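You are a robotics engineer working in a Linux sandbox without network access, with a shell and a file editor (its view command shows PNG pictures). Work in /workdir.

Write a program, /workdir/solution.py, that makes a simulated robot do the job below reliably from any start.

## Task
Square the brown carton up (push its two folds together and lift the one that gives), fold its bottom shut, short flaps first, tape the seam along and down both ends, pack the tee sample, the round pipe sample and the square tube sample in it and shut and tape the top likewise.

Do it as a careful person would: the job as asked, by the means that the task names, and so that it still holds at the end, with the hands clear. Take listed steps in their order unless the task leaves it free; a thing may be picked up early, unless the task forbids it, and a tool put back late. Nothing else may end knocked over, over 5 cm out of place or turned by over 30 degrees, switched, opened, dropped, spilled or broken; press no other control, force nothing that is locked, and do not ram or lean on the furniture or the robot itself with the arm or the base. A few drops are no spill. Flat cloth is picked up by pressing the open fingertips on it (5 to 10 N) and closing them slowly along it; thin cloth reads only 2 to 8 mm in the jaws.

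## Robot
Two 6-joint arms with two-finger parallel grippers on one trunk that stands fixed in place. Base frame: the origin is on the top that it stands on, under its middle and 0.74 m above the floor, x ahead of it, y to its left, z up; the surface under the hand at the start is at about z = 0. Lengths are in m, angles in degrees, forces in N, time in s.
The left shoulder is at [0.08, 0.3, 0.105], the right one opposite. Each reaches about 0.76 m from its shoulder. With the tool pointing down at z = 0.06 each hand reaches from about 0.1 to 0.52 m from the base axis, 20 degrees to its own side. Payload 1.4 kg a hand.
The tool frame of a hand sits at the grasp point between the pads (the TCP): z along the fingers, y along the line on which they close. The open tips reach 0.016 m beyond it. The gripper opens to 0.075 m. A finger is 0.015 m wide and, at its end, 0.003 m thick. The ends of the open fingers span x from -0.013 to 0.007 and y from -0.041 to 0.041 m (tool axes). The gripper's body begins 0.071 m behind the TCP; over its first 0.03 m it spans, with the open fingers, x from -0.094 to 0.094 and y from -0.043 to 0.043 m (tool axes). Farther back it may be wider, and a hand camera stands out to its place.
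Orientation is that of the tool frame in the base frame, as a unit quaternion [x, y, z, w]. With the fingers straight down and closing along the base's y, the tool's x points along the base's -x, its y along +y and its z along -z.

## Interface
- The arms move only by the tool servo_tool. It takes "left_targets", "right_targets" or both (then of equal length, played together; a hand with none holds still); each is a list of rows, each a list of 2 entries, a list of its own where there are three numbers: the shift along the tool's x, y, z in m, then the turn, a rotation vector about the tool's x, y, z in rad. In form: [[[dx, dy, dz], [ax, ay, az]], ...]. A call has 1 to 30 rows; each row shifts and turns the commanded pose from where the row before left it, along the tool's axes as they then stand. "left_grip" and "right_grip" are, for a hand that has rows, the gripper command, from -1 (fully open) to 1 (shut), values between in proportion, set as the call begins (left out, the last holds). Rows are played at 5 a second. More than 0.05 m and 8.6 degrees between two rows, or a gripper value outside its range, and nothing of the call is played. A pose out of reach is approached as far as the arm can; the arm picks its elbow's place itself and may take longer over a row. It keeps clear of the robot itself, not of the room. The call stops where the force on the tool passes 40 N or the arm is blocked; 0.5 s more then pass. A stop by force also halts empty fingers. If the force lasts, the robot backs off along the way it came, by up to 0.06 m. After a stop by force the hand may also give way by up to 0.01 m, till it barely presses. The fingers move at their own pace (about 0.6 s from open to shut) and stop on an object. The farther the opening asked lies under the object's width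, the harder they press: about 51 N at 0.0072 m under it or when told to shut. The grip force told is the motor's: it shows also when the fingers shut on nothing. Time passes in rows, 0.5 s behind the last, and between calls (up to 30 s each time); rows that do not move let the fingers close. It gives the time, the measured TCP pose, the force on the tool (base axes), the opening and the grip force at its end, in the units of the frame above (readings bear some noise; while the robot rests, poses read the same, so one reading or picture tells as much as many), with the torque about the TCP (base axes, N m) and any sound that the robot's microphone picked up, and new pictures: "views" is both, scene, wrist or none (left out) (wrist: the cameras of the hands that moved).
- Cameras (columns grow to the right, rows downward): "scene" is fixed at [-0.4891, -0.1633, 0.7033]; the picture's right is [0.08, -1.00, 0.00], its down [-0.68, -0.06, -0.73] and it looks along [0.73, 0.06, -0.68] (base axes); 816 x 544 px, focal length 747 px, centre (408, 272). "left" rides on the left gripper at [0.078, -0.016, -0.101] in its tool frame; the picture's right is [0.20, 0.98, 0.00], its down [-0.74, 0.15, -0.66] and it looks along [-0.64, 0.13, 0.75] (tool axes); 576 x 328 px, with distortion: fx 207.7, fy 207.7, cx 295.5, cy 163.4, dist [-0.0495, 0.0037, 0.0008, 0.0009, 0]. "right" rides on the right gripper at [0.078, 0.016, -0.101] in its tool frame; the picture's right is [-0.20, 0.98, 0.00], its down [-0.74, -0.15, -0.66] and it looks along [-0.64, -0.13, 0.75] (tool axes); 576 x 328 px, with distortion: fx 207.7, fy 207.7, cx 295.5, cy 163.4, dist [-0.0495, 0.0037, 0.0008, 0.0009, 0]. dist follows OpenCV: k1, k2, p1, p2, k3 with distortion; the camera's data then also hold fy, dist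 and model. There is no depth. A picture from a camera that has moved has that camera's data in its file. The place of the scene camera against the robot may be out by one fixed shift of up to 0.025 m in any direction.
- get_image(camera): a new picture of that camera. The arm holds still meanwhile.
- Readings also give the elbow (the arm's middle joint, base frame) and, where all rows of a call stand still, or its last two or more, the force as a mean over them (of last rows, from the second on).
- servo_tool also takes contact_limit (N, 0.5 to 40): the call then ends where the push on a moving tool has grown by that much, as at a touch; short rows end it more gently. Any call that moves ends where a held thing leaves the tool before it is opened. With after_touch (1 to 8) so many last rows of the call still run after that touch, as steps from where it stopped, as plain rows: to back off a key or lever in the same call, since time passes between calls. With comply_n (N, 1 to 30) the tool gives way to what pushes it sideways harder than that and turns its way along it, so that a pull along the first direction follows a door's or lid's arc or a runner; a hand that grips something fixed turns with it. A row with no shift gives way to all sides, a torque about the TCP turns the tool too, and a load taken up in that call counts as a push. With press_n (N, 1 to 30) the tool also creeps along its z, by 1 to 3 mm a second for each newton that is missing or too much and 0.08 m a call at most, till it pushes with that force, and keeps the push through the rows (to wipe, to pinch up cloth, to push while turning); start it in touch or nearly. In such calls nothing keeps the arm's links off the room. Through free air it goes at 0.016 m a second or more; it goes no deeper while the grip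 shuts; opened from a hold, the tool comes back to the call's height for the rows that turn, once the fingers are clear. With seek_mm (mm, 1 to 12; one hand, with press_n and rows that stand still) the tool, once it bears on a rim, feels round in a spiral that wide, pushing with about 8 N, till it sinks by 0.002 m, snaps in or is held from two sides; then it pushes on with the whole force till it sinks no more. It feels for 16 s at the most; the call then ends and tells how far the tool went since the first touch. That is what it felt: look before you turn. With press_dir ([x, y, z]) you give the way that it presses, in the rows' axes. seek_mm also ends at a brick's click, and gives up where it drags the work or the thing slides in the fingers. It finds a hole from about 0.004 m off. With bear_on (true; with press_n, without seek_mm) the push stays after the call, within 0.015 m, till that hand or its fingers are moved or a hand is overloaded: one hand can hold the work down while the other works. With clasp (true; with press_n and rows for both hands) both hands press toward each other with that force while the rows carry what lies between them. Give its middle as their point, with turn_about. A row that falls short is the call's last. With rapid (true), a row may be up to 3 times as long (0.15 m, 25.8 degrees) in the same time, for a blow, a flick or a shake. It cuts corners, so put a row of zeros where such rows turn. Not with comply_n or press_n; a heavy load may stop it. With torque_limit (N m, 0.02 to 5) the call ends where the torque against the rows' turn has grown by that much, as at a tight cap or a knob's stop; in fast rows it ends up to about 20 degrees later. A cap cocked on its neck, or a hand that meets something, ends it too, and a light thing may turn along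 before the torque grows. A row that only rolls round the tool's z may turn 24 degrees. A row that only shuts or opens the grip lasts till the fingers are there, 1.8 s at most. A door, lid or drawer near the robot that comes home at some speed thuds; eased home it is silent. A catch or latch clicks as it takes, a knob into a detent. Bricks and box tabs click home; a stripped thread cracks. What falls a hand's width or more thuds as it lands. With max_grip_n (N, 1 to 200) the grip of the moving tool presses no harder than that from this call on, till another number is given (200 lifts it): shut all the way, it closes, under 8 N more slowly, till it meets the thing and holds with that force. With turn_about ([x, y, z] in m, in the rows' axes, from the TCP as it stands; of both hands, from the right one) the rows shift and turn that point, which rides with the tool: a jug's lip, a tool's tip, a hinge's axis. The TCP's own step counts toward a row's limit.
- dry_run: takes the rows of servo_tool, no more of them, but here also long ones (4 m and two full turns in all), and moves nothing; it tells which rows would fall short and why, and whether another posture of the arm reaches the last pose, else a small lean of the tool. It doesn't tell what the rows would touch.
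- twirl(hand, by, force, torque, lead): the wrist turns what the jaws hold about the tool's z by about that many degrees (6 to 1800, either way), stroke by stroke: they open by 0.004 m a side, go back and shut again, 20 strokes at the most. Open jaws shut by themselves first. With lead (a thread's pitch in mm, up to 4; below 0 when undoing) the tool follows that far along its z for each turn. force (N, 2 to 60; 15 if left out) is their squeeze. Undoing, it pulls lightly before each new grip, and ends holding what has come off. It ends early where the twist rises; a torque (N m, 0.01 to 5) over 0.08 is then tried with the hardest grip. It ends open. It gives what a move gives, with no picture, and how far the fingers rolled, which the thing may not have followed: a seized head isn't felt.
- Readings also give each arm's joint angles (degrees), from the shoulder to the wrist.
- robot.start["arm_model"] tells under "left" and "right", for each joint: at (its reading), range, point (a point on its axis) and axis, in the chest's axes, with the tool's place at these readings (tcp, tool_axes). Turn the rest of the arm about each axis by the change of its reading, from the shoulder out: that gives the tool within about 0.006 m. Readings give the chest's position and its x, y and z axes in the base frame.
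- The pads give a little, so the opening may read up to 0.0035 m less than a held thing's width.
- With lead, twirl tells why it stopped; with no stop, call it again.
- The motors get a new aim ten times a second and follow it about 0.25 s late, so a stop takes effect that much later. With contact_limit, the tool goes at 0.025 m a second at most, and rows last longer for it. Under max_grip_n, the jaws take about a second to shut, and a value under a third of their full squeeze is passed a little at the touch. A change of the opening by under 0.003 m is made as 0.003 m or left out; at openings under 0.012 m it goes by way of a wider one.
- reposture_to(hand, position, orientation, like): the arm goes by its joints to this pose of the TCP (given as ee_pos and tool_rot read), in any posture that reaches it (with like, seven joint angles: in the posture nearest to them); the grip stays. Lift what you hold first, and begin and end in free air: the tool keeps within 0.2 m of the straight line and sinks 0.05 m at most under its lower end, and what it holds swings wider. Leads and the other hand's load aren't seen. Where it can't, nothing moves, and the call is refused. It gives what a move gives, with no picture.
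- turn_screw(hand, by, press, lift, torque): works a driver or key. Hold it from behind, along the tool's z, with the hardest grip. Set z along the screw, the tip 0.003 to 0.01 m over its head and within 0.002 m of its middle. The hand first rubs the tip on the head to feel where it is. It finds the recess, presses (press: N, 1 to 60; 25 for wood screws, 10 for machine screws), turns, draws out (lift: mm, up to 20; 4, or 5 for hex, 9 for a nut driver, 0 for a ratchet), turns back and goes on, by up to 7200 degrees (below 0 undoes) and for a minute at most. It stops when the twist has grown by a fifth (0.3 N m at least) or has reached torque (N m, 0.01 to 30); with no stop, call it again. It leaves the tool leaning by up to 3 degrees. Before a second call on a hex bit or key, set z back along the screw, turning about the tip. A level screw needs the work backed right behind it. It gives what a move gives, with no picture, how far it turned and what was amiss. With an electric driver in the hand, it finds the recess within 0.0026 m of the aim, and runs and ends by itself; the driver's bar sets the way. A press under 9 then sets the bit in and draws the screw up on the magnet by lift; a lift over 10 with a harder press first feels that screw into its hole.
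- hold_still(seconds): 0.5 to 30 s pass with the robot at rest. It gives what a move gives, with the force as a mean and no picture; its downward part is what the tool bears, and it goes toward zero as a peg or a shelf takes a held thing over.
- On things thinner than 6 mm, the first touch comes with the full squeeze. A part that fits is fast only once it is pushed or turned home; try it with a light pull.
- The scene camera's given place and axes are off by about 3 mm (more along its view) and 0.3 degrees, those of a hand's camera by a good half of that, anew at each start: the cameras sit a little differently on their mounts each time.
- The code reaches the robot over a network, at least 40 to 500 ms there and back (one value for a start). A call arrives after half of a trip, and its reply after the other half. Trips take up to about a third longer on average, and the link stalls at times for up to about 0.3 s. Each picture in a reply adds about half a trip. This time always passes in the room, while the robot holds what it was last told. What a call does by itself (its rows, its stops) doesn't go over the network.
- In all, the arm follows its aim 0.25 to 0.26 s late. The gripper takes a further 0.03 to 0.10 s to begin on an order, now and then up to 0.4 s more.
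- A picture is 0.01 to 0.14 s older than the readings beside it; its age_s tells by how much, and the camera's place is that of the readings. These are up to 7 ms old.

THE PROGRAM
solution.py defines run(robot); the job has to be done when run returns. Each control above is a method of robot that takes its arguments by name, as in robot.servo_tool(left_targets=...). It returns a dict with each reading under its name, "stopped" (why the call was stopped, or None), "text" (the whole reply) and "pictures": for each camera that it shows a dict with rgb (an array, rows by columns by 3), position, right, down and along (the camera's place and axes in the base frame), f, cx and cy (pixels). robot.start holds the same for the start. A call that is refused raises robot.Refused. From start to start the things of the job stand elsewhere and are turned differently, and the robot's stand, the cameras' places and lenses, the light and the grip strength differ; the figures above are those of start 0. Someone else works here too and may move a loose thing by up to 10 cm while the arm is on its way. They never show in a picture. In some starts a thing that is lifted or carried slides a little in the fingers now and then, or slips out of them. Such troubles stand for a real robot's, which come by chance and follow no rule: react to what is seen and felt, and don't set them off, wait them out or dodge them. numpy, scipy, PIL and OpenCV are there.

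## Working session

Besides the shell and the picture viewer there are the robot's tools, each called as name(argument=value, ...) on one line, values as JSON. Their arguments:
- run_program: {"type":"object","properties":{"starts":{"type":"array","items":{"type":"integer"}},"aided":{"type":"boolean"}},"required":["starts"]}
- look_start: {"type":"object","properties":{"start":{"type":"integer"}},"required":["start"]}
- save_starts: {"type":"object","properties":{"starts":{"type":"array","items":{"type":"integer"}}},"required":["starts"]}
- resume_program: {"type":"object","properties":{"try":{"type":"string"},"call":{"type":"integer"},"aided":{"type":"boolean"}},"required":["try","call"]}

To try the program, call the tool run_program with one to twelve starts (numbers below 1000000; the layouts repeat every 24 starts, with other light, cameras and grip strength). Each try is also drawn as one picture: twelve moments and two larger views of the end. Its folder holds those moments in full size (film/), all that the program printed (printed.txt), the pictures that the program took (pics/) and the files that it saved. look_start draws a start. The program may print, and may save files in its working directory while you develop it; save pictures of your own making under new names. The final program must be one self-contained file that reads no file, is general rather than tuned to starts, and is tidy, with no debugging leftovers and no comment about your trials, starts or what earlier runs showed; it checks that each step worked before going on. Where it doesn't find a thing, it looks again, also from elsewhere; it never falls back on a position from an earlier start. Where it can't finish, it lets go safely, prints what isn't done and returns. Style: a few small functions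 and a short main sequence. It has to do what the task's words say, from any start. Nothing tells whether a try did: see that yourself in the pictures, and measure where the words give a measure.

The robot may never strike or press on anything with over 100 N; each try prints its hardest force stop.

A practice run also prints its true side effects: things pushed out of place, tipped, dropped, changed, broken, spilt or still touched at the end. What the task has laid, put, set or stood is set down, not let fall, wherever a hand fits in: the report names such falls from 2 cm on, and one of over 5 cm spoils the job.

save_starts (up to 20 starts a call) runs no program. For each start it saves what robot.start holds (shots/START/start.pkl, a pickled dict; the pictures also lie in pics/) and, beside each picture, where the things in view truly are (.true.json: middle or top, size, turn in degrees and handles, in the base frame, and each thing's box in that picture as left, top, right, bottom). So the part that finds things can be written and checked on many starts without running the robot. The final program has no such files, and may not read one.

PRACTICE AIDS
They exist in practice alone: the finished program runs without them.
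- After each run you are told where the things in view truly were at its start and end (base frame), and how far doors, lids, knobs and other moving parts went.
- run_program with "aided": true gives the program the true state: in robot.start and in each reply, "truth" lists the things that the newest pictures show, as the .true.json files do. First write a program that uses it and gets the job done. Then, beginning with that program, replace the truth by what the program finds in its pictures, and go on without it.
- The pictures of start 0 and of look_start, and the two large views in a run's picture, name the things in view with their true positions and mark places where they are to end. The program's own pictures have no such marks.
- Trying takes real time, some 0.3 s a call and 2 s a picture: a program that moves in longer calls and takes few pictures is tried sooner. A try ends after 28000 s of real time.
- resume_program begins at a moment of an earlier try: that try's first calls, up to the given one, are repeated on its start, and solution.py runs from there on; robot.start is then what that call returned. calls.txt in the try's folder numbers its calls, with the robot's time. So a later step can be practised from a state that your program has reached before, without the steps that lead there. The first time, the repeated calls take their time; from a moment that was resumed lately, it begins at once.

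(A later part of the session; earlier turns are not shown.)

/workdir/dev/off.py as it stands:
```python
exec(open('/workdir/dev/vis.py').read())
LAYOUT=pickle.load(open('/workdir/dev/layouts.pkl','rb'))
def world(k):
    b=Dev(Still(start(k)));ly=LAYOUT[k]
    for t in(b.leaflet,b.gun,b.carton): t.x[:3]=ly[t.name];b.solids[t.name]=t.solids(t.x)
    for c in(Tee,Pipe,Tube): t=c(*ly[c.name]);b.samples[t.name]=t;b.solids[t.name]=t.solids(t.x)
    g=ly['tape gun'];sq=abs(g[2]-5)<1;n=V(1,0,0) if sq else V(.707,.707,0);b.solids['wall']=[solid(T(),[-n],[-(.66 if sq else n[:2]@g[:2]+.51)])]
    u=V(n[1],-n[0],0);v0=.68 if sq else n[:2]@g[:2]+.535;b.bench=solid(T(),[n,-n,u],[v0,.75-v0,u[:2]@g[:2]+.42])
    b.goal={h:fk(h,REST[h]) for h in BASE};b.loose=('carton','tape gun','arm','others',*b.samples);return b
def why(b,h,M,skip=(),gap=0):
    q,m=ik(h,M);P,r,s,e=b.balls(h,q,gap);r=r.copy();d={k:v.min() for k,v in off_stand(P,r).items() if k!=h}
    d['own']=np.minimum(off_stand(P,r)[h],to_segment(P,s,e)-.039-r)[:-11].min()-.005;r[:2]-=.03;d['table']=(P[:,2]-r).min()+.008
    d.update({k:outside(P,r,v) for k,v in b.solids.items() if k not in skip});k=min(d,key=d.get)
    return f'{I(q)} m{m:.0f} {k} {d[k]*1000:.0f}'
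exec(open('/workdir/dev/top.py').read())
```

```bash
cd /workdir && cat src/g_square.py src/j_bench.py
```

```text
# ---------------------------------------------------------------- squaring the carton up and turning it over

# Where both arms can work on the carton: to open it, to tip it up, to fold its flaps and to tape it.
OPENING, TIPPING = flat(.255, -.18, -56), flat(.312, -.255, -97)
FOLDING, TAPING = flat(.31, -.2, -50), flat(.325, -.21, -53)


def fold(angle):
    """The fold that rises, in the frame of the lying carton."""
    return V(LONG, 0, WALL) + ry(-angle)[..., 0] * 2 * SHORT


def upright_tip(C, p, tilt, out=28, at=END):
    """Shut fingers with their flat toward -x, the hand leaning toward +x by tilt and toward -y by out."""
    return C @ T(p, ry(tilt) @ rx(out) @ pointing(0, 90, -90)) @ T(-at)


def anchor(C, z=0):
    return tip(C, (-.117, 0, z), -18, 52, -90)


PAW = V(.002, .0375, .016)      # the end of one of the open fingers


def astride(C, angle, up=0, off=0):
    """Open fingers astride the rising fold, one on the roof and one behind the wall."""
    behind = max(0, WALL / np.sin(rad(angle)) - .014 / np.tan(rad(angle))) + off
    return upright_tip(C, fold(angle) + V(behind - .0728, 0, WALL + .001 + up), 14, 18, PAW)


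def finger(C, x, y, head, pitch, z=.012):
    return tip(C, V(x, y, z), head, pitch, -90)


def drag(b, goal):
    """Slides the flat carton to the goal under a fingertip of each hand."""
    def room(h, *x):
        return b.fit(h, [finger(C, *x, z) for C in (b.carton.pose, goal) for z in (.01, .05)], ('carton', 'arm'))

    def plan():
        for h, usual in ((L, (-.06, .02, 0, 75)), (R, (.1, .03, 0, 98))):
            spots[h] = choose(lambda *x: room(h, *x), usual, (.04, .06, 40, 23), .02)
        return {h: finger(b.carton.pose, *spots[h], .05) for h in BASE}

    spots = {}
    approach(b, b.carton, plan, {L: 0, R: 0})
    C = b.carton.pose
    for h in BASE:
        b.goal[h] = b.touch(h, finger(C, *spots[h]))
        b.press(h, -4 * Z)
    paths = {h: [M @ inv(C) @ b.goal[h] for M in line(C, goal, .012, 3)] for h in BASE}
    b.push = {h: [(unit((paths[h][-1] - b.goal[h])[:3, 3]) * 2 - 4 * Z, END)] for h in BASE}
    b.follow(paths, .006, 3)
    b.relax(L, R)
    b.moves({h: shift(b.pose(h), Z * .04) for h in BASE})
    b.carton = see(b, b.carton.but(goal))


def push_folds(b, height):
    """Pushes the two folds of the flat carton together and lifts the right one, which gives."""
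    approach(b, b.carton, lambda: {L: anchor(b.carton.pose @ T(-X * .008), .04),
                                   R: upright_tip(b.carton.pose, (.28, 0, .03), 28)}, {L: 0, R: 0})
    C = b.carton.pose
    u = C[:3, 0]
    b.move(L, anchor(C, .02))
    b.settle(L)
    b.goal[L] = b.touch(L, anchor(C, .004))
    b.press(L, -14 * Z)
    z = xf(b.touch(R, upright_tip(C, (.28, 0, 0), 28)), END)[2] + height
    b.move(R, upright_tip(C, (.28, 0, z + .006), 28))
    b.move(R, upright_tip(C, (.27, 0, z), 28))
    b.settle(R)
    b.move(R, upright_tip(C, (.25, 0, z), 28), .005)
    for angle, force in ((2, 5), (2, 10), (2, 16), (2, 22), (2, 28), (5, 28), (8, 28), (11, 26), (15, 24), (20, 20),
                         (28, 16), (38, 12), (50, 9), (62, 7), (76, 5), (90, 4)):
        b.push = {L: [(u * force * .8 - Z * max(14, force * .7), END)],
                  R: [(C[:3, :3] @ unit(V(-LONG, 0, WALL) - fold(angle)) * force, END)]}
        p = fold(angle) - fold(2) + V(.25 + .01 * min(1, (angle - 2) / 30), 0, z)
        b.play({R: line(b.goal[R], upright_tip(C, p, np.clip(32 - .6 * angle, -3, 28)), .006), L: [b.goal[L]] * 2})
    b.hold(20)
    b.relax(R)
    b.play({R: [upright_tip(C, fold(a) + V(.0003 * (90 - a), 0, 0), -3) for a in range(86, 14, -4)]})
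    b.nudge(R, u * .02 + Z * .03)
    b.relax(L)
    b.nudge(L, Z * .03 - u * .01)
    b.carton = see(b, *[b.carton.but(angle=a) for a in (40, 25, 55, 2)])


def lean_over(b):
    """Leans the half open carton over to the other side and holds it there, so that it springs back to square."""
    approach(b, b.carton, lambda: {L: anchor(b.carton.pose @ T(-X * .008), .03),
                                   R: astride(b.carton.pose, b.carton.x[3], .035, .015)}, {L: 0, R: .075})
    C, now = b.carton.pose, b.carton.x[3]
    u = C[:3, 0]

    def lean(steps):
        for a, along, down in steps:
            if a > now:
                b.push[R] = [(-u * along, PAW * (1, -1, 1)), (-Z * down, PAW)]
                b.move(R, astride(C, a, .003 * (not down)), .008)

    b.goal[L] = b.touch(L, anchor(C, .004))
    b.press(L, u * 3 - Z * 6)
    b.move(R, astride(C, now, .004, .012), .008)
    b.settle(R)
    lean([(now + 5, 2, 0), (55, 3, 0), (70, 3, 0), (82, 3, 2), (89, 3, 9), (93, 2, 19)])
    b.relax(L)
    b.nudge(L, (Z - u) * .02)
    note(b, b.carton.but(angle=93))
    withdraw(b, L)
    lean([(102, 0, 16), (115, 0, 9), (130, 0, 5), (138, 0, 4)])
    b.hold(30)
    b.hold(25)
    b.relax(R)
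    b.play({R: [astride(C, a, .005) for a in range(134, 76, -4)]})
    b.nudge(R, u * .012 + Z * .008)
    b.carton = see(b, *[b.carton.but(angle=a) for a in (90, 75, 55)])


def square_up(b):
    for height in (.009, .008, .011, .007, .009):
        for _ in range(3):
            if b.carton.x[3] < 12 and (V(*dist(b.carton.pose, OPENING)) > (.015, 5)).any():
                drag(b, OPENING)
        if b.carton.x[3] < 12:
            push_folds(b, height)
    for _ in range(3):
        if 12 < b.carton.x[3] < 85:
            lean_over(b)
    if not 83 < b.carton.x[3] < 100:
        raise Trouble('the carton is not square')


SIDE = {L: -1, R: 1}
PINS = {L: (0, 20, 0), R: (135, 25, 0)}     # how the fingers usually point at the end walls


def pin(h, F, off, *angles):
    """A fingertip on an end wall; F lies midway between the two walls."""
    return tip(F, X * SIDE[h] * (LONG + WALL + .001 + off), *angles)


def pin_room(b, h, way, angles, skip):
    """How well a hand that points so fits on the end wall all along the way, with only its tip touching."""
    poses = [pin(h, way[0], .025, *angles)] + [pin(h, F, 0, *angles) for F in way]
    return np.minimum(b.fit(h, poses, skip, force=way[0][..., :3, 0] * -6 * SIDE[h]),
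                      skim(h, pointing(*angles), X * SIDE[h]) / 800)


def clasp(b, course, force):
    """Holds the carton between a fingertip on each end wall, and takes their middle through the frames of course()."""
    def plan():
        way = course()
        for h, usual in PINS.items():
            angles[h] = choose(lambda *x: pin_room(b, h, way, x, ('carton', 'arm')), usual, (45, 40, 180), .02)
        print('#pins', {h: (I(a), round(float(pin_room(b, h, way, a, ('carton', 'arm'))), 3)) for h, a in angles.items()})
        return {h: pin(h, way[0], .025, *angles[h]) for h in BASE}

    angles = {}
    approach(b, b.carton, plan, {L: 0, R: 0})
    way = course()
    b.moves({h: pin(h, way[0], .015, *angles[h]) for h in BASE})
    b.settle(L, R)
    b.moves({h: pin(h, way[0], 0, *angles[h]) for h in BASE}, .008)
    for F, G in zip([way[0]] + way, way):
        b.push = {h: [(-SIDE[h] * G[:3, 0] * force, END)] for h in BASE}
        b.play({h: [pin(h, M, 0, *angles[h]) for M in line(F, G, .008, 2) + [G] * 2] for h in BASE})
        b.say('pin', L, R)
        if norm(xf(b.pose(L), END) - xf(b.pose(R), END)) < 2 * LONG - .02:
            break
    b.relax(L, R)
    b.hold(2)
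    b.moves({h: pin(h, G, .025, *angles[h]) for h in BASE}, .008)


def slide(b, goal, within=(.012, 4)):
    """Slides the open carton to the goal. The fingers press a little aslant, so that it stays square."""
    def course():
        c = b.carton
        F = T(Z * max(c.height - .02, .07), rz((c.x[3] - 90) / 3)) if c.height else T(ry(-c.x[3])[:, 0] * .05, ry(-3))
        return [M @ F for M in (c.pose, lerp(c.pose, aim, .5), aim)]

    aim = goal
    for _ in range(3):
        if (V(*dist(b.carton.pose, goal)) > within).any():
            clasp(b, course, 3.5)
            b.carton = see(b, b.carton.but(goal))
            if (V(*dist(b.carton.pose, aim)) < (.025, 10)).all():
                aim = lerp(goal, aim @ inv(b.carton.pose) @ goal, .7)


def nip(C, angle, slant, x, off=0):
    """Jaws on the near edge of the lying carton's roof, coming in aslant from the left."""
    return C @ T(fold(angle) + V(x - LONG, -.107 - off, WALL / 2), rz(-slant) @ frame(Y, -X)) @ T(Z * -off)


def tipped(C, angle):
    """The lying carton's frame when it has been tipped away from the robot and still touches the bench."""
    return C @ T(Z * (.126 * np.sin(rad(angle)) + .079 * np.cos(rad(angle))), rx(-angle)) @ T(Z * -.079)


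def nip_room(b, C, slant, x, skip):
    poses = [nip(C, 90, slant, x, .028)] + [nip(tipped(C, a), 90, slant, x) for a in (0, 30)]
    corner = xf(inv(nip(T(), 90, slant, x)), (-.112, -.1215, .156))[..., 0]
    return np.minimum(b.fit(L, poses, skip, .04), corner - .001)


def stand_up(b, goal):
    """Takes the lying carton by its near flap and stands it at the goal, bottom up."""
    def plan():
        grasp[:] = choose(lambda *x: nip_room(b, b.carton.pose, *x, ('carton', 'arm')), (58, -.04), (20, .06), .02)
        return {L: nip(b.carton.pose, b.carton.x[3], *grasp, .03)}

    grasp = np.zeros(2)
    withdraw(b, R)
    approach(b, b.carton, plan, {L: .04})
    c = b.carton
    b.move(L, plan()[L])
    b.settle(L)
    b.move(L, nip(c.pose, c.x[3], *grasp), .01)
    b.settle(L)
    b.grip(L, 1)
    b.say('nip', L)
    b.press(L, Z * -2.5)
    b.follow({L: [nip(c.pose, a, *grasp) for a in np.arange(c.x[3], 108, 2)]}, .01, 2)
    b.say('lean', L)
    b.relax(L)
    b.play({L: [nip(c.pose, a, *grasp) for a in range(106, 90, -2)]})
    b.say('back', L)
    b.push[L] = [(Z * 1.2, Z * .09)]
    way = [shift(tipped(lerp(c.pose, goal, (a / 90) ** 2), a), Z * min(a / 1500, .01)) for a in range(2, 91, 2)]
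    b.play({L: [nip(C, 92, *grasp) for C in way]})
    b.settle(L)
    b.say('over', L)
    b.relax(L)
    b.nudge(L, Z * -.012, .003)
    b.say('down', L)
    b.grip(L, jaws(.03))
    b.move(L, nip(tipped(goal, 90), 92, *grasp, .03), .01)
    b.carton = see(b, c.but(goal, 88, height=BOTTOM_UP), c, c.but(goal))


def turn_bottom_up(b):
    for _ in range(3):
        if b.carton.height == LYING:
            slide(b, TIPPING)
            stand_up(b, FOLDING)
    if b.carton.height != BOTTOM_UP:
        raise Trouble('the carton does not stand')


def turn_upright(b):
    """Lifts the carton by two points off its middle, so that it swings round, and sets it down on its taped bottom."""
    def course():
        if b.carton.height == LYING:
            first, *way = (-.033, .07), (0, .128), (0, .128), (0, .1), (.009, .083)
        else:
            first, *way = (-.037, .098), (0, .162), (0, .162), (-.035, .15), (.05, .124), (.037, .078)
        return [b.carton.pose @ T((0, *first))] + [goal @ T((0, *p)) for p in way]

    goal = FOLDING @ flat(-.012, .01, -8)
    for _ in range(4):
        if b.carton.height != UPRIGHT:
            clasp(b, course, 7)
            c = b.carton.but(goal)
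            turned = [c.but(angle=90, upper=np.zeros(4), lower=SHUT, height=h) for h in (UPRIGHT, LYING)]
            b.carton = see(b, *turned, c)
    if b.carton.height != UPRIGHT:
        raise Trouble('the carton is not upright')


# ---------------------------------------------------------------- making room on the bench

FOOT = grid(np.linspace(-.21, .21, 15), (-.096, 0, .096), [.015])     # of the leaflet
HOOK = V(.153, -.052, .053)     # the rim of the gun's roller


def leaflet_room(b, M, P, radii=0):
    """How far the leaflet, at the poses M, stays from these balls."""
    return outside(xf(inv(M), P), radii, b.leaflet.solids(np.zeros(3)))


def by_edge(h, M, up, pitch, off=0):
    """Jaws on the side edge of the leaflet's face."""
    return M @ Leaflet.parts[0] @ T(V(.2 * SIDE[h], 0, up), pointing(180 * (h == R), pitch)) @ T(Z * -off)


def move_leaflet(b, need, usual, span):
    """Takes the leaflet by an edge and slides it to a pose near the usual one for which need(pose) is above 0."""
    def room(h, x, y, yaw, up, pitch):
        M = flat(x, y, yaw)
        hand = [by_edge(h, place, up, pitch, off) for place in (b.leaflet.pose, M) for off in (0, .04)]
        return np.min([need(M), b.fit(h, hand, ('leaflet', 'arm'), .03) * 5 + .01,
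                       outside(xf(M, FOOT), 0, b.obstacles(['leaflet'])) * 5], 0)

    def plan():
        choices = [(h, choose(lambda *x: room(h, *x), (*usual, .13, 15), (*span, .1, 13), .02)) for h in BASE]
        choice[:] = h, x = max(choices, key=lambda c: min(room(c[0], *c[1]), .015) - .03 * norm(c[1][:2] - usual[:2]))
        print('#leaflet', h, I(x * V(1000, 1000, 1, 1000, 1)), round(float(room(h, *x)), 3))
        return {h: by_edge(h, b.leaflet.pose, *x[3:], .04)}

    choice = []
    approach(b, b.leaflet, plan, {L: .03, R: .03})
    (h, x), start = choice, b.leaflet.pose
    b.move(h, by_edge(h, start, *x[3:], .035))
    b.settle(h)
    b.move(h, by_edge(h, start, *x[3:]), .01)
    b.settle(h)
    b.grip(h, 1)
    b.say('edge', h)
    if b.leaflet.home is None:
        b.leaflet.home = b.leaflet.x.copy()
    b.follow({h: [by_edge(h, M, *x[3:]) for M in line(start, flat(*x[:3]), .01, 1.5)]})
    b.say('slid', h)
    b.relax(h)
    b.leaflet.x = x[:3]
    note(b, b.leaflet)
    b.grip(h, jaws(.03))
    b.move(h, by_edge(h, b.leaflet.pose, *x[3:], .04), .01)
    see(b, b.leaflet, least=.45)


def rake(b, thing):
    """Draws a far sample nearer with the nose of the gun that the right hand holds."""
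    def hook(turn, lean, drawn, z):
        p = thing.pose[:3, 3]
        head = deg(np.arctan2(*(p - BASE[R])[1::-1]))
        u = rz(head + turn)[..., 0]
        behind = abs(u @ thing.pose[:3, :3]) @ thing.half + .015 - drawn
        axes = rz(head) @ ry(90 - lean) @ rx(180) @ rz(9)
        return T(p + u * behind[..., None] + Z * z, axes) @ T(-HOOK) @ inv(b.held[1])

    def room(turn, first, last):
        poses = [hook(turn, *at, z) for at in ((first, 0), (last, .11)) for z in (.005, .06)]
        lane = thing.pose[:3, 3] + Z * .01 + V(1, .7, .4)[:, None] * (poses[2] - poses[0])[..., None, :3, 3]
        return np.minimum(b.fit(R, poses, (thing.name, 'arm')), outside(lane, .02, b.obstacles([thing.name])))

    def plan():
        x[:] = choose(room, (0, 18, 5), (35, 22, 20), .015)
        print('#rake', thing.name, I(x), round(float(room(*x)), 3))
        return {R: hook(*x[:2], 0, .06)}

    x = np.zeros(3)
    approach(b, thing, plan)
    if room(*x) < -.01:
        raise Blocked(f'no room to draw the {thing.name} nearer')
    check_hold(b)
    turn, first, last = x
    b.move(R, hook(turn, first, 0, .045))
    b.settle(R)
    b.move(R, hook(turn, first, 0, .02), .006)
    z = (b.touch(R, hook(turn, first, 0, 0), .015) - hook(turn, first, 0, 0))[2, 3]
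    b.say(f'hook {z:.3f}', R)
    if z < .022:
        b.move(R, hook(turn, first, 0, z + .004))
        b.move(R, hook(turn, last, .11, z + .004), .008)
        b.say('raked', R)
        thing.x[:2] -= .09 * unit((hook(turn, 0, 0, 0) - hook(turn, 0, .1, 0))[:2, 3])
    b.nudge(R, Z * .06, .015)
    see(b, thing, least=.5)


def draw_near(b, zone=()):
    """Rakes the samples till the right hand reaches them all."""
    for _ in range(9):
        for thing in out_of_reach(b)[:1]:
            if not b.held:
                pick(b, b.gun)
            rake(b, thing)
            break
        else:
            break
    if b.held:
        put(b, free_spot(b, b.gun.x, (.35, .35, 90), zone)[0])


def foreseen(b):
    """The robot as it will be when the carton stands open for packing."""
    carton = b.carton if b.carton.height == UPRIGHT else b.carton.but(FOLDING, 90, np.zeros(4), height=UPRIGHT, lower=SHUT)
    return unladen(b, carton=carton.solids(carton.x))


def bring_closer(b, thing, zone=()):
    """Sets a sample down outside the zone, if possible where it can be taken straight from above."""
    others = [other for other in (b.gun, *b.samples.values()) if other is not thing]
    if best_grasp(b, thing)[0] < 0:
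        _, grasp, x = best_grasp(b, thing, skip=[other.name for other in others])
        P, radii, _, _ = b.balls(R, ik(R, thing.pose @ grasp.pose(*x))[0], grasp.opening)
        for other in others:
            set_aside(b, other, [*zone, *[box(T(p), [-r - .015] * 3, [r + .015] * 3) for p, r in zip(P, radii)]])
    pick(b, thing)
    usual, later = (.5, -.35, yaw_of(b.pose(R) @ b.held[1])), foreseen(b)
    for again in ([g.pose(*g.usual) for g in thing.grasps(True)], [inv(b.held[1])]):
        spot, room = free_spot(b, usual, (.25, .35, 90), zone, lambda pose: np.max(
            [grasp_room(later, thing, pose @ M, .06) for M in again], 0) - .006)
        if room > 0:
            break
    put(b, spot)
    see(b, thing, least=.5)


def work_zone(b):
    """The part of the bench that the carton is going to pass over, with room for the right hand at its end."""
    def area(M, x0, x1, y0, y1):
        return box(M, (x0, y0, -1), (x1, y1, 1))

    flats = [lerp(b.carton.pose, OPENING, t) for t in (.2, .6, 1)]
    tubes = [lerp(OPENING, TIPPING, t) for t in (.5, 1)] + [FOLDING, TAPING]
    return ([area(M, -.12, .265, -.13, .13) for M in flats] + [area(OPENING, .2, .32, -.1, .06)]
            + [area(M, -.12, .12, -.13, .13) for M in tubes] + [area(M, 0, .2, -.07, .07) for M in tubes])


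def distance(thing):
    return norm(thing.x[:2] - BASE[R][:2])


def out_of_reach(b):
    """The samples that lie too far off for the right hand, the nearest first."""
    return [thing for thing in sorted(b.samples.values(), key=distance)
            if distance(thing) > .53 and best_grasp(unladen(b), thing, skip=(Gun.name, *b.samples))[0] < .007]


def arm_room(b):
    """Balls that fill the arms where they come near the leaflet: at the carton, and out at the samples."""
    hands = [(L, anchor(OPENING)), (L, on_top(b.carton.but(TAPING, height=UPRIGHT), -.035, .06, 0, -42, 45))]
    lanes = []
    for thing in b.samples.values():
        room, grasp, x = best_grasp(b, thing, skip=list(b.solids))
        if room < .007:
            lanes.append((np.linspace(BASE[R], V(*thing.x[:2], .06), 12), [.06] * 12))
        elif distance(thing) > .45:
            hands.append((R, thing.pose @ grasp.pose(*x)))
    return [np.concatenate(part) for part in zip(*[b.balls(h, ik(h, M)[0], 0)[:2] for h, M in hands], *lanes)]


def make_room(b):
    """Gets the leaflet and the small things out of the carton's way, and the samples within reach."""
    def need(M):
        return np.minimum(leaflet_room(b, M, *arms), outside(xf(M, FOOT), 0, zone) + .006)

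    arms, zone = arm_room(b), work_zone(b)
    for least in (-.007, -.015):
        if need(b.leaflet.pose) < least:
            move_leaflet(b, need, b.leaflet.x, (.3, .3, 35))
    b.mark('leaflet')
    draw_near(b, zone)
    set_aside(b, b.gun, zone)
    zone.append(solid(T(), [-Y], [.12]))
    for thing in sorted(b.samples.values(), key=distance):
        if within(thing, zone[:-1]) or best_grasp(foreseen(b), thing, skip=(Gun.name, *b.samples))[0] < .002:
            bring_closer(b, thing, zone)


def astray(thing):
    return thing.home is not None and (V(*dist(thing.pose, flat(*thing.home))) > (.035, 20)).any()


def tidy(b):
    """Puts back what was moved, first sliding the carton from the leaflet's place, and takes the hands away."""
    def room(x, y, yaw):
        C = flat(x, y, yaw)
        P = xf(C, grid(np.linspace(-.114, .114, 5), (-.08, .08), (0, .1)))
        pins = [pin_room(b, h, [C @ T(Z * .07)], usual, ('carton', 'arm', 'leaflet')) for h, usual in PINS.items()]
        return np.min([leaflet_room(b, flat(*b.leaflet.home), P) + .015, clearance(b, P, ('carton', 'leaflet'))] + pins, 0)

    for _ in range(3):
        if astray(see(b, b.gun)):
            pick(b, b.gun)
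            put(b, free_spot(b, b.gun.home, (.02, .02, 12))[0])
        if astray(b.leaflet):
            slide(b, flat(*choose(room, b.carton.x[:3], (.15, .15, 35), .015)))
            corners = marks(b.carton.shapes, b.carton.poses(b.carton.x))
            move_leaflet(b, lambda M: leaflet_room(b, M, corners) + .01, b.leaflet.home, (.02, .02, 14))
    for h in BASE:
        withdraw(b, h)
    if astray(b.gun) or astray(b.leaflet):
        raise Trouble('not everything is back in its place')
```

```bash
cd /workdir && cat src/i_tape.py; grep -v '^ *$' runs/085_start10/printed.txt | cut -c1-160 | awk 'NR>150 && NR<=215'; grep -n 'TROUBLE\|#tint\|==' runs/085_start10/printed.txt | cut -c1-150 | tail -30
```

```text
# ---------------------------------------------------------------- taping

ROLLER = T((.141, -.05, .029), rz(-5))      # on the gun
RIM = LONG + WALL + .0125                   # where the roller runs on an end wall


def seam(c):
    """The frame of the seam: x runs from the right end, where the tape starts, to the left one."""
    return c.pose @ T(Z * (c.height + HINGE[FAR] + WALL / 2), rz(180))


def gun_at(Q, x, z, slope):
    """The gun with its roller at x and z of the seam Q, and its handle leading and rising by slope."""
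    return Q @ T((x, 0, z), ry(-slope) @ frame(Y, -X)) @ inv(ROLLER)


def check_hold(b):
    """Looks how the gun sits in the fingers."""
    load, b.load[R] = b.load[R], NOTHING
    views, b.load[R] = b.look(), load
    held = Held(b.pose(R), *b.held)
    share, x, _, _ = locate(b, held, views, held.x, .02)
    print('#hold', round(share, 2), I(x * V(1000, 1000, 1000, 1, 1, 1)))
    if share < .3 or b.gap(R) < .015:
        raise Trouble('the tape gun has slipped')
    b.held = b.gun, held.slipped(x)


def hold_seam(b):
    """The open left hand presses both long flaps flat, and leans against the gun that is to come."""
    c = b.carton
    b.move(L, on_top(c, -.04, 0, .045, 0, 42), .01)
    for z, force, gap in ((.025, 4, .06), (.01, 10, .049), (0, 15, .042), (0, 19, .042)):
        b.push[L] = [(-Z * force, END)]
        b.play({L: line(b.goal[L], on_top(c, -.04, 0, z, 0, 45), .004)}, {L: jaws(gap)})
    b.say('hold', L)
    b.carton = see(b, c.but(upper=np.full(4, 90)))
    b.press(L, c.pose[:3, :3] @ V(3, 0, -19))


def hold_aside(b):
    """The left hand makes way for the gun, and holds the carton down by its far edge."""
    c = b.carton
    b.relax(L)
    b.move(L, on_top(c, -.04, 0, .03, 0, 45), .01)
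    angles = choose(lambda *x: b.fit(L, [on_top(c, -.035, .06, z, *x) for z in (0, .03)], ('carton', 'arm')),
                    (-48, 40), (12, 10), .004)
    print('#aside', I(angles))
    b.move(L, on_top(c, -.035, .06, .03, *angles), grip=1)
    b.settle(L)
    b.move(L, on_top(c, -.035, .06, 0, *angles), .008)
    for share in (.5, 1):
        b.press(L, c.pose[:3, :3] @ V(-2.5, 0, -16) * share)
    b.say('side', L)


def stroke(b):
    """Rolls the tape up the right end, along the seam and down the left end, and tilts the gun to cut it."""
    def roll(x, z, slope, ahead=0, down=0):
        b.push[R] = [weight(b), (Q[:3, 0] * ahead - Z * down, roller)]
        b.play({R: line(b.goal[R], gun_at(Q @ T(steer), x, z, slope) @ inv(hold), .006, 3)})
        b.gunsay(Q, (x, z, slope, ahead, down), roller)
        x, y, z = xf(inv(Q) @ b.pose(R), roller)
        if abs(y) > .025 or (abs(x) < .1 and z < -.012):
            raise Trouble('the tape gun is off its way')
        steer[1] = np.clip(steer[1] - .6 * y, -.015, .015)
        return x, z

    Q, hold, steer = seam(b.carton), b.held[1], np.zeros(3)
    roller = xf(hold, ROLLER[:3, 3])
    for ahead in (0, 2.5, 5, 5):
        roll(-RIM, -.06, 93, ahead)
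    for z in (-.045, -.028):
        wall = roll(-RIM, z, 92, 5, -2)[0]
    for up in np.arange(-.016, .03, .004):
        x, z = roll(wall, up, 90, 4.5, -2)
        if x > wall + .012 and z > -.005:
            break
    z = roll(-.085, z, 80, 0, 9)[1]
    x, z = roll(-.06, z, 72, 0, 10)
    hold_aside(b)
    b.mark('aside')
    aim = -.06
    while x < .085 and aim < .13:
        aim += np.clip((.095 - x) / 2, .008, .028)
        x, z = roll(aim, z, 66 - 120 * aim, 0, 10)
    for aim in np.arange(aim, .17, .005):
        if roll(aim, z, 54, 0, 5.5)[1] < z - .003:
            break
    z -= .0125
    roll(RIM + .004, z - .012, 42)
    for depth, ahead in ((.012, -2), (.014, -4.5), (.035, -4.5), (.06, -4.5)):
        roll(RIM, z - depth, 38, ahead, 1)
    for slope in (46, 54, 60, 66, 72):
        roll(RIM, z - .06, slope, -4.5)
        if 'snap' in b.now['text']:
            break
    roll(RIM + .025, z - .06, slope)
    roll(RIM + .025, .045, 66)
    b.relax(L)
    b.move(L, backed(b.goal[L], .022), .012)


def bare(b, views):
    """Where the tape belongs, from end to end: 1 where the views show none, 0 where they do, else not a number."""
    Q, leg = seam(b.carton), np.linspace(-.04, -.008, 4)
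    P = np.vstack([V(-.114, 0, leg), V(np.linspace(-.1, .1, 17), 0, 0), V(.114, 0, leg[::-1])])
    normals = np.where(P[:, 2:] < 0, X * np.sign(P[:, :1]), Z) @ Q[:3, :3].T
    across = xf(Q, P + V(-.05, -.01, .01, .05)[:, None, None] * Y)
    votes = []
    for view in views:
        view.screens = []
        r, _, blue = np.log(cv2.GaussianBlur(view.rgb, (0, 0), 1) + 6).transpose(2, 0, 1)
        tint, rays = view.at(r - blue, view.pixels(across)), view.pose[:3, 3] - across[1]
        clear = ~view.hidden(across) & (tint > .27) & ((rays * normals).sum(1) > .25 * norm(rays, axis=1))
        strip, card = (np.where(clear[k], tint[k], np.nan) for k in ([1, 2], [0, 3]))
        votes.append(np.fmax(*strip) - np.fmin(*card))
    print('#tint', I(np.nan_to_num(np.fmax.reduce(votes), nan=-9.9) * 10))
    return np.heaviside(.38 - np.fmax.reduce(votes), 0)


def taped(b):
    """Whether the tape runs along the seam and down both ends."""
    b.carton = see(b, *[b.carton.but(upper=(94, a, 94, a)) for a in (90, 53)])
    Q, views = seam(b.carton), b.look()
    for h, x, way in ((L, .114, -X - Z * .7), (R, -.114, X - Z * .7), (L, .04, -Z), (R, -.04, -Z)):
        if np.isnan(bare(b, views)[slice(12, None) if h == L else slice(13)]).any():
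            with suppress(Blocked):
                b.peer(h, xf(Q, (x, 0, -.02)), Q[:3, :3] @ way, .22)
                views += b.look(h, 'scene')
    missing = bare(b, views)
    return not np.nansum(missing) and np.isnan(missing).sum() <= 8 and b.carton.x[4 + NEAR] > 80


def tape(b):
    """Tapes the seam on top. After the second one the gun goes back where it was found."""
    for _ in range(4):
        slide(b, TAPING)
        pick(b, b.gun)
        rest = b.gun.home if b.carton.height == UPRIGHT else b.gun.x
        approach(b, b.carton, lambda: {R: gun_at(seam(b.carton), -.16, -.06, 93) @ inv(b.held[1]),
                                       L: on_top(b.carton, -.045, 0, .07, 0, 36)}, {L: .071})
        b.settle(L, R)
        check_hold(b)
        b.gunsay(seam(b.carton), (0,) * 5, xf(b.held[1], ROLLER[:3, 3]))
        b.move(R, gun_at(seam(b.carton), -.16, -.06, 93) @ inv(b.held[1]))
        hold_seam(b)
        b.settle(R)
        b.mark('held')
        stroke(b)
        withdraw(b, L)
        put(b, free_spot(b, rest, (.02, .02, 12))[0])
        b.mark('put')
        if taped(b):
            return
    raise Trouble('the tape does not cover the seam')
#746 hold |l p(286,-167,187) e(-4,5,-8) a(2,2,0) F(-1,-1,21) g42 W87.4 B95/95/90/90 T1/0/0/? C(319,-207,126)(-50,0,-90)
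#749 find carton 3v 0.85 (321,-212,-51,92,90,90,90,90)  err (2,-4)(0,0)
== held @753 t1289 W87.4 B95/?/90/90 T1/?/0/? C(319,-207,126)(-51,0,-90)
#754 (-126,-60,93,0,0) ro (-136,0,-62) F (-7,0,-1) Y7 lean-1 d(7,4,-4) C(4,-2)-0
#755 (-126,-60,93,2,0) ro (-135,0,-64) F (-10,0,-3) Y7 lean-1 d(7,3,-3) C(4,-2)-0
#756 (-126,-60,93,5,0) ro (-133,0,-64) F (-13,0,-2) Y7 lean-1 d(6,4,-3) C(4,-2)-0
#757 (-126,-60,93,5,0) ro (-132,1,-64) F (-13,1,-3) Y9 lean-1 d(6,4,-3) C(4,-2)0
#758 (-126,-45,92,5,-2) ro (-133,-2,-44) F (-7,3,-8) Y7 lean-1 d(5,4,-3) C(4,-2)0 rip
#759 (-126,-28,92,5,-2) ro (-133,-2,-31) F (-4,-1,-11) Y5 lean-0 d(5,3,-3) C(4,-2)0 rip
#760 (-133,-16,90,4,-2) ro (-134,0,-18) F (-4,-1,-9) Y6 lean-0 d(6,3,-4) C(4,-2)0
#761 (-133,-12,90,4,-2) ro (-133,1,-14) F (-6,1,-9) Y8 lean-1 d(6,4,-3) C(4,-2)0 rip
#762 (-133,-8,90,4,-2) ro (-133,1,-11) F (-4,3,-9) Y8 lean-1 d(7,4,-3) C(4,-2)0
#763 (-133,-4,90,4,-2) ro (-133,1,-7) F (-4,2,-9) Y8 lean-1 d(6,4,-4) C(4,-2)0
#764 (-133,0,90,4,-2) ro (-133,0,0) F (-1,2,-7) Y7 lean-1 d(6,4,-3) C(4,-2)0
#765 (-133,4,90,4,-2) ro (-129,0,5) F (-2,4,-7) Y6 lean-0 d(6,4,-3) C(4,-2)0
#766 (-133,8,90,4,-2) ro (-128,0,8) F (-1,3,-8) Y6 lean-0 d(6,3,-3) C(4,-2)0
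#767 (-133,12,90,4,-2) ro (-109,1,12) F (1,3,-6) Y6 lean-1 d(6,4,-3) C(4,-2)0
#768 (-85,12,80,0,9) ro (-97,0,13) F (-3,2,6) Y8 lean-1 d(6,3,-2) C(4,-2)0 rip
#770 (-60,13,72,0,10) ro (-71,3,11) F (-4,0,8) Y10 lean-1 d(7,5,0) C(4,-2)0 rip, rip
#aside (-48,40)
#778 side |l p(345,-134,187) e(-1,1,-7) a(1,1,1) F(2,-4,17) g0 W87.4 B95/?/90/90 T1/?/0/? C(319,-207,126)(-50,0,-90)
== aside @778 t1323 W87.4 B95/?/90/90 T1/?/0/? C(319,-207,126)(-50,0,-90)
#780 (-32,11,70,0,10) ro (-46,1,12) F (-5,1,8) Y7 lean-1 d(7,4,0) C(4,-1)0 rip
#782 (-4,12,66,0,10) ro (-18,0,13) F (-4,-2,6) Y8 lean-1 d(6,5,0) C(5,-1)0 rip
#784 (24,13,63,0,10) ro (10,2,14) F (-3,1,7) Y11 lean-2 d(6,5,-2) C(5,-1)0 rip
#786 (52,14,60,0,10) ro (34,2,15) F (-4,1,7) Y10 lean-2 d(6,4,-2) C(5,-1)0 rip
#788 (80,15,56,0,10) ro (60,3,15) F (-3,-2,9) Y11 lean-3 d(6,4,-2) C(5,-1)0 rip, rip
#790 (98,15,54,0,10) ro (73,4,16) F (-3,-3,8) Y7 lean-3 d(7,2,-4) C(5,-1)0
#792 (109,16,53,0,10) ro (82,3,17) F (-4,-1,1) Y7 lean-3 d(7,2,-4) C(5,-1)0 rip
#794 (117,17,52,0,10) ro (91,3,17) F (-5,0,1) Y6 lean-4 d(7,2,-5) C(5,-1)0
#796 (117,17,54,0,6) ro (97,-2,17) F (2,2,-3) Y6 lean-3 d(9,4,-6) C(5,-1)0 rip
#798 (122,17,54,0,6) ro (103,-3,17) F (-4,0,-4) Y1 lean-2 d(8,2,-6) C(5,-1)0
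#800 (127,17,54,0,6) ro (120,-2,10) F (-3,-1,-6) Y1 lean-2 d(9,2,-7) C(5,-1)0
#802 (130,-8,42,0,0) ro (123,-5,-3) F (-2,-2,0) Y-2 lean-0 d(7,2,-7) C(5,-1)0
#804 (126,-8,38,-2,1) ro (122,-2,-8) F (0,-2,0) Y2 lean-1 d(7,2,-7) C(5,-1)0
#806 (126,-10,38,-4,1) ro (120,-1,-7) F (5,-3,1) Y2 lean-0 d(9,3,-7) C(5,-1)0 rip
#808 (126,-31,38,-4,1) ro (120,-1,-26) F (3,-1,0) Y4 lean-0 d(8,3,-8) C(4,-1)0 rip
#810 (126,-56,38,-4,1) ro (121,0,-52) F (3,-3,0) Y4 lean-0 d(8,2,-6) C(4,-1)0 rip
#812 (126,-56,46,-4,0) ro (119,0,-52) F (7,2,-8) Y4 lean-0 d(9,3,-8) C(4,-1)0
#814 (126,-56,54,-4,0) ro (112,2,-53) F (5,3,-9) Y7 lean-2 d(9,3,-7) C(-1,-2)2 snap
#816 (152,-56,54,0,0) ro (141,0,-56) F (-6,0,-9) Y5 lean-2 d(7,3,-8) C(-1,-2)2
#818 (152,45,66,0,0) ro (144,0,45) F (1,5,-10) Y5 lean-2 d(12,4,-7) C(-1,-2)1
#spot tape gun (140,-529,4) 0.029
#830 set |r p(74,-554,24) e(-2,0,1) a(0,0,0) F(1,7,1) g22 W87.5 B95/?/90/90 T1/?/0/? C(322,-211,127)(-49,0,-90)
== put @832 t1398 W87.5 B95/?/90/90 T1/?/0/? C(322,-211,127)(-49,0,-90)
#835 find carton 3v 0.91 (324,-216,-49,92,94,89,94,89) g0 err (2,-5)(0,-1)
#tint (-99,-99,-99,-99,-99,-99,2,2,2,3,3,3,3,3,3,3,4,4,4,4,4,7,8,7,8)
#tint (-99,-99,-99,-99,-99,-99,2,2,2,3,3,3,3,3,3,3,4,4,4,4,4,7,8,7,8)
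#tint (6,6,6,6,2,-1,2,2,2,3,3,3,3,3,3,3,4,4,4,4,4,7,8,7,8)
#tint (6,6,6,6,2,-1,2,2,2,3,3,3,3,3,3,3,4,4,4,4,4,7,8,7,8)
#tint (6,6,6,6,2,-1,2,2,2,3,3,3,3,3,3,3,4,4,4,4,4,7,8,7,8)
#849 find tape gun 3v 0.72 (137,-535,1)  err (-2,-6)(0)
#grasp tape gun (0,0,80,0) 0.012
#857 grip |r p(76,-551,23) e(0,3,0) a(1,0,1) F(1,4,0) g22 W87.5 B95/?/90/90 T1/?/0/? C(322,-211,127)(-49,0,-90)
#865 find carton 3v 0.77 (326,-213,-48,93,94,89,94,89)  err (4,-2)(1,1)
#hold 0.56 (1,0,-1,2,-2,3)
#871 (0,0,0,0,0) ro (-147,0,-58) F (-2,-1,-1) Y-3 lean3 d(6,1,-1) C(4,1)-1
#877 hold |l p(283,-165,187) e(-10,12,-9) a(3,3,0) F(-1,1,22) g42 W87.5 B95/?/90/90 T1/?/0/? C(323,-210,126)(-49,0,-90)
#880 find carton 3v 0.85 (324,-215,-49,92,90,90,90,90)  err (1,-5)(0,0)
== held @884 t1478 W87.5 B95/?/90/90 T1/?/0/? C(323,-211,126)(-49,0,-90)
#885 (-126,-60,93,0,0) ro (-133,1,-62) F (-8,1,-1) Y4 lean-0 d(5,2,-2) C(4,-2)0
#886 (-126,-60,93,2,0) ro (-132,0,-63) F (-10,0,-2) Y3 lean0 d(5,2,-1) C(4,-2)0
#887 (-126,-60,93,5,0) ro (-130,1,-64) F (-13,1,-2) Y3 lean0 d(4,2,0) C(4,-2)0
#888 (-126,-60,93,5,0) ro (-130,0,-64) F (-10,1,-3) Y3 lean0 d(4,2,0) C(4,-2)0
#889 (-126,-45,92,5,-2) ro (-130,-2,-45) F (-6,4,-9) Y2 lean1 d(4,2,-1) C(4,-2)0 rip
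667:#tint (-99,-99,-99,-99,-99,-99,-99,2,2,2,3,3,3,3,3,3,4,4,4,4,4,8,7,7,8)
668:#tint (6,6,5,6,5,4,2,2,2,2,3,3,3,3,3,3,4,4,4,4,4,8,7,7,8)
669:#tint (6,6,5,6,5,4,2,2,2,2,3,3,3,3,3,3,4,4,4,4,4,8,7,7,8)
670:#tint (6,6,5,6,5,4,2,2,2,2,3,3,3,3,3,3,4,4,4,4,4,8,7,7,8)
679:== held @1994 t3077 W87.6 B94/?/90/90 C(328,-210,126)(-50,0,-90)
698:== aside @2019 t3112 W87.6 B94/?/90/90 C(328,-210,126)(-50,0,-90)
721:== put @2076 t3190 W87.7 B94/?/90/90 C(328,-210,127)(-50,0,-90)
723:#tint (-99,-99,-99,-99,-99,-99,3,2,3,3,3,3,3,3,3,3,4,4,4,4,4,7,7,8,8)
724:#tint (-99,-99,-99,-99,-99,-99,3,2,3,3,3,3,3,3,3,3,4,4,4,4,4,7,7,8,8)
725:#tint (6,6,6,6,3,2,3,2,3,3,3,3,3,3,3,3,4,4,4,4,4,7,7,8,8)
726:#tint (6,6,6,6,3,2,3,2,3,3,3,3,3,3,3,3,4,4,4,4,4,7,7,8,8)
727:#tint (6,6,6,6,3,2,3,2,3,3,3,3,3,3,3,3,4,4,4,4,4,7,7,8,8)
736:== held @2129 t3271 W87.7 B94/?/90/90 C(328,-211,126)(-50,0,-90)
754:== aside @2153 t3305 W87.7 B94/?/90/90 C(328,-211,126)(-50,0,-90)
778:== put @2212 t3383 W87.7 B94/?/90/90 C(332,-214,127)(-49,0,-90)
780:#tint (-99,-99,-99,-99,-99,-99,-99,2,3,3,3,3,3,3,3,3,3,4,4,4,4,8,7,8,8)
781:#tint (-99,-99,-99,-99,-99,-99,-99,2,3,3,3,3,3,3,3,3,3,4,4,4,4,8,7,8,8)
782:#tint (6,5,5,6,3,1,-1,2,3,3,3,3,3,3,3,3,3,4,4,4,4,8,7,8,8)
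783:#tint (6,5,5,6,3,1,-1,2,3,3,3,3,3,3,3,3,3,4,4,4,4,8,7,8,8)
784:#tint (6,5,5,6,3,1,-1,2,3,3,3,3,3,3,3,3,3,4,4,4,4,8,7,8,8)
805:== held @2297 t3504 W87.7 B94/?/90/90 C(322,-207,126)(-51,0,-90)
824:== aside @2322 t3539 W87.7 B94/?/90/90 C(322,-207,126)(-51,0,-90)
848:== put @2380 t3617 W87.7 B94/?/90/90 C(326,-212,127)(-49,0,-90)
850:#tint (-99,-99,-99,-99,-99,-99,-99,2,2,3,3,3,3,3,3,3,4,4,4,4,4,8,7,8,8)
851:#tint (-99,-99,-99,-99,-99,-99,-99,2,2,3,3,3,3,3,3,3,4,4,4,4,4,8,7,8,8)
852:#tint (6,6,5,6,4,3,2,2,2,3,3,3,3,3,3,3,4,4,4,4,4,8,7,8,8)
853:#tint (6,6,5,6,4,3,2,2,2,3,3,3,3,3,3,3,4,4,4,4,4,8,7,8,8)
854:#tint (6,6,5,6,4,3,2,2,2,3,3,3,3,3,3,3,4,4,4,4,4,8,7,8,8)
855:TROUBLE #2391 the tape does not cover the seam []
857:== end @2391 t3633 W87.7 B94/95/90/90 C(326,-212,127)(-49,0,-90)
```

```bash
cd /workdir && ls runs/085_start10/pics | awk -F_ '$1>=830 && $1<=850' | tr '\n' ' '; cat dev/show.py | head -40; cat src/b_see.py | sed -n 1,110p
```

```text
# show.py RUN THING call,call,.. : fit the thing in those views and draw it
exec(open('/workdir/dev/off.py').read())
lg=load(sys.argv[1]);ns=eval(sys.argv[3]+',');es=[e for e in lg['views'] if e[0] in ns];b=revive(es[-1][3]);vs=[review(e,b.fix) for e in es]
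t=getattr(b,sys.argv[2],None) or [s for k,s in b.samples.items() if sys.argv[2] in k][0]
if len(sys.argv)>4: exec(sys.argv[4])
share,x,fix,_=seek(b,t,vs,(.13,.13,30),.02);print(share,x,t.x);t.x=x
for v in vs: v.pose=v.camera(fix)
ims=[cv2.resize(draw(v,[t],1),(576,328)) if v.name!='scene' else draw(v,[t],2,(576,328)) for v in vs]
while len(ims)%3: ims.append(ims[0]*0)
cv2.imwrite('/workdir/viz/a.png',np.vstack([np.hstack(ims[i:i+3]) for i in range(0,len(ims),3)]))

# ---------------------------------------------------------------- seeing

BENCH, CARD, ORANGE, RED, GREEN, PLAIN = range(6)

# How far the readings may be off: for each arm its joints, its foot and its camera, then the scene camera's pose.
DOUBT = V(*[.6, .7, 1.1, 3, 2.2, 3, .002, .002, .005, .002, .002, .003] * 2, .013, .013, .013, .3, .3, .3)
SLOT = {L: 0, R: 12, 'scene': 24}


def white_balance(picture):
    """Gains that give the bench its usual blue, and how much of the bench the picture shows."""
    r, g, b = np.log(cv2.GaussianBlur(np.float32(picture['rgb']), (0, 0), 1.5) + 6).reshape(-1, 3).T
    bench = (r - b < min(np.percentile(r - b, 6) + .15, -.1)) & (r - b > -.75)
    if bench.mean() < .02:
        return 0, np.ones(3)
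    return bench.mean(), np.exp(V(-.2 - np.median((r - g)[bench]), 0, .17 - np.median((b - g)[bench])))


class View:
    """A picture, sorted into colours, with what of the robot stands in it."""

    def __init__(self, name, picture, tint, hand=None, joints=None):
        self.name, self.lens, self.hand, self.joints = name, picture, hand, joints
        axes = np.stack([picture[k] for k in ('right', 'down', 'along')], 1)
        self.read = self.pose = T(picture['position'], Rotation.from_matrix(axes).as_matrix())
        self.rgb = np.float32(picture['rgb'] * tint)
        r, g, b = np.log(cv2.GaussianBlur(self.rgb, (0, 0), .8) + 6).transpose(2, 0, 1)
        tests = (np.minimum(g - r, g - b) > .25, r - b < -.19, r - g > np.maximum(.35, 2.2 * (g - b)), r - b > .74,
                 r - b > .27)
        self.colour = np.select(tests, [GREEN, BENCH, RED, ORANGE, CARD], PLAIN).astype(np.uint8)
        self.robot, self.screens = np.full(r.shape, 9, np.float32), []

    def camera(self, fix):
        """Where the camera truly is, if the readings are off by fix."""
        own = fix[SLOT[self.name]:]
        if self.name == 'scene':
            return shift(self.read, own[:3]) @ T(axes=rot(rad(own[3:6])))
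        hand = shift(fk(self.name, self.joints + own[:6]), BUILT[self.name] + own[6:9] - BASE[self.name])
        return hand @ inv(self.hand) @ self.read @ T(own[9:12])

    def mask(self, balls, gap):
        """Notes how far off the robot is in each pixel; a hand's own fingers count as 0."""
        eye, A = self.pose[:3, 3], rad(np.arange(0, 360, 30))
        for *centre, radius in sorted(balls.tolist(), key=lambda ball: -norm(ball[:3] - eye)):
            if xf(inv(self.pose), centre)[2] > radius:
                ring = xf(T(centre, frame(centre - eye, self.pose[:3, 0])), V(np.cos(A), np.sin(A), 0) * radius)
                cv2.fillConvexPoly(self.robot, np.int32(self.pixels(ring)), norm(centre - eye) - radius / 2)
        for part in hand_hulls(gap) if self.name in BASE else ():
            corners = cv2.convexHull(np.int32(self.pixels(xf(self.hand, part), self.read)))
            cv2.polylines(cv2.fillConvexPoly(self.robot, corners, 0), [corners], True, 0, 9)

    def pixels(self, P, pose=None):
        P, lens = xf(inv(self.pose if pose is None else pose), P), self.lens
        x, y = np.moveaxis(np.clip(P[..., :2] / np.maximum(P[..., 2:], 1e-4), -2.2, 2.2), -1, 0)
        k1, k2, p1, p2, k3 = lens.get('dist', np.zeros(5))
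        s = x * x + y * y
        k = 1 + s * (k1 + s * (k2 + s * k3))
        x, y = x * k + 2 * p1 * x * y + p2 * (s + 2 * x * x), y * k + p1 * (s + 2 * y * y) + 2 * p2 * x * y
        return np.stack([lens['f'] * x + lens['cx'] - .5, lens.get('fy', lens['f']) * y + lens['cy'] - .5], -1)

    def at(self, image, uv, beyond=0):
        u, v = np.moveaxis(np.int32(np.round(uv)), -1, 0)
        within = (u >= 0) & (u < image.shape[1]) & (v >= 0) & (v < image.shape[0])
        return np.where(within, image[v * within, u * within], beyond)

    def hidden(self, P):
        """Which points lie outside the picture, behind the robot or behind one of the solids that screen them."""
        eye = self.pose[:3, 3]
        behind = [entry(*screen, eye, P - eye) < 1 for screen in self.screens]
        return np.any(behind + [self.at(self.robot, self.pixels(P)) < norm(P - eye, axis=-1)], 0)


def entry(normals, offsets, eye, rays):
    """After what part of their length the rays enter a solid."""
    room, slope = offsets - normals @ eye, rays @ normals.T + 1e-12
    enter = np.where(slope < 0, room / slope, 0).max(-1)
    return np.where(enter < np.where(slope > 0, room / slope, np.inf).min(-1), enter, np.inf)


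def hand_hulls(gap):
    g = gap / 2
    finger = np.array([(.007, g, .016), (-.003, g + .003, .016), (.007, g + .008, -.008), (.007, g, -.07),
                       (.007, g + .028, -.05), (-.06, g + .028, -.055), (-.06, g, -.055), (-.06, g + .028, -.08)])
    return finger, finger * (1, -1, 1), grid((-.09, -.005), (-.044, .044), (-.068, -.11))


class Shape:
    """A prism of one colour, with points along its edges."""

    def __init__(self, outline, z0, z1, colour, step):
        A, self.colour = np.array(outline, float), colour
        B = np.roll(A, -1, 0)
        out = (B - A)[:, ::-1] * (1, -1) / norm(B - A, axis=1)[:, None]
        self.normals = np.vstack([np.c_[out, np.zeros(len(A))], Z, -Z])
        self.offsets = np.r_[(out * A).sum(1), z1, -z0]
        edges = [(V(*a, z), V(*b, z)) for a, b in zip(A, B) for z in (z0, z1)] + [(V(*a, z0), V(*a, z1)) for a in A]
        marks = [(a + (b - a) * (i + .5) / n, unit(b - a))
                 for a, b in edges for n in [round(norm(b - a) / step + .1)] for i in range(n)]
        self.points, self.ways = np.swapaxes(marks, 0, 1)


def block(lo, hi, colour, step=.012):
    return Shape([lo[:2], (hi[0], lo[1]), hi[:2], (lo[0], hi[1])], lo[2], hi[2], colour, step)


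def drum(x, y, radius, z0, z1, colour, sides=24):
    A = rad(np.arange(sides) * 360 / sides)
    return Shape(np.c_[x + radius * np.cos(A), y + radius * np.sin(A)], z0, z1, colour, 7 * radius / sides)
```

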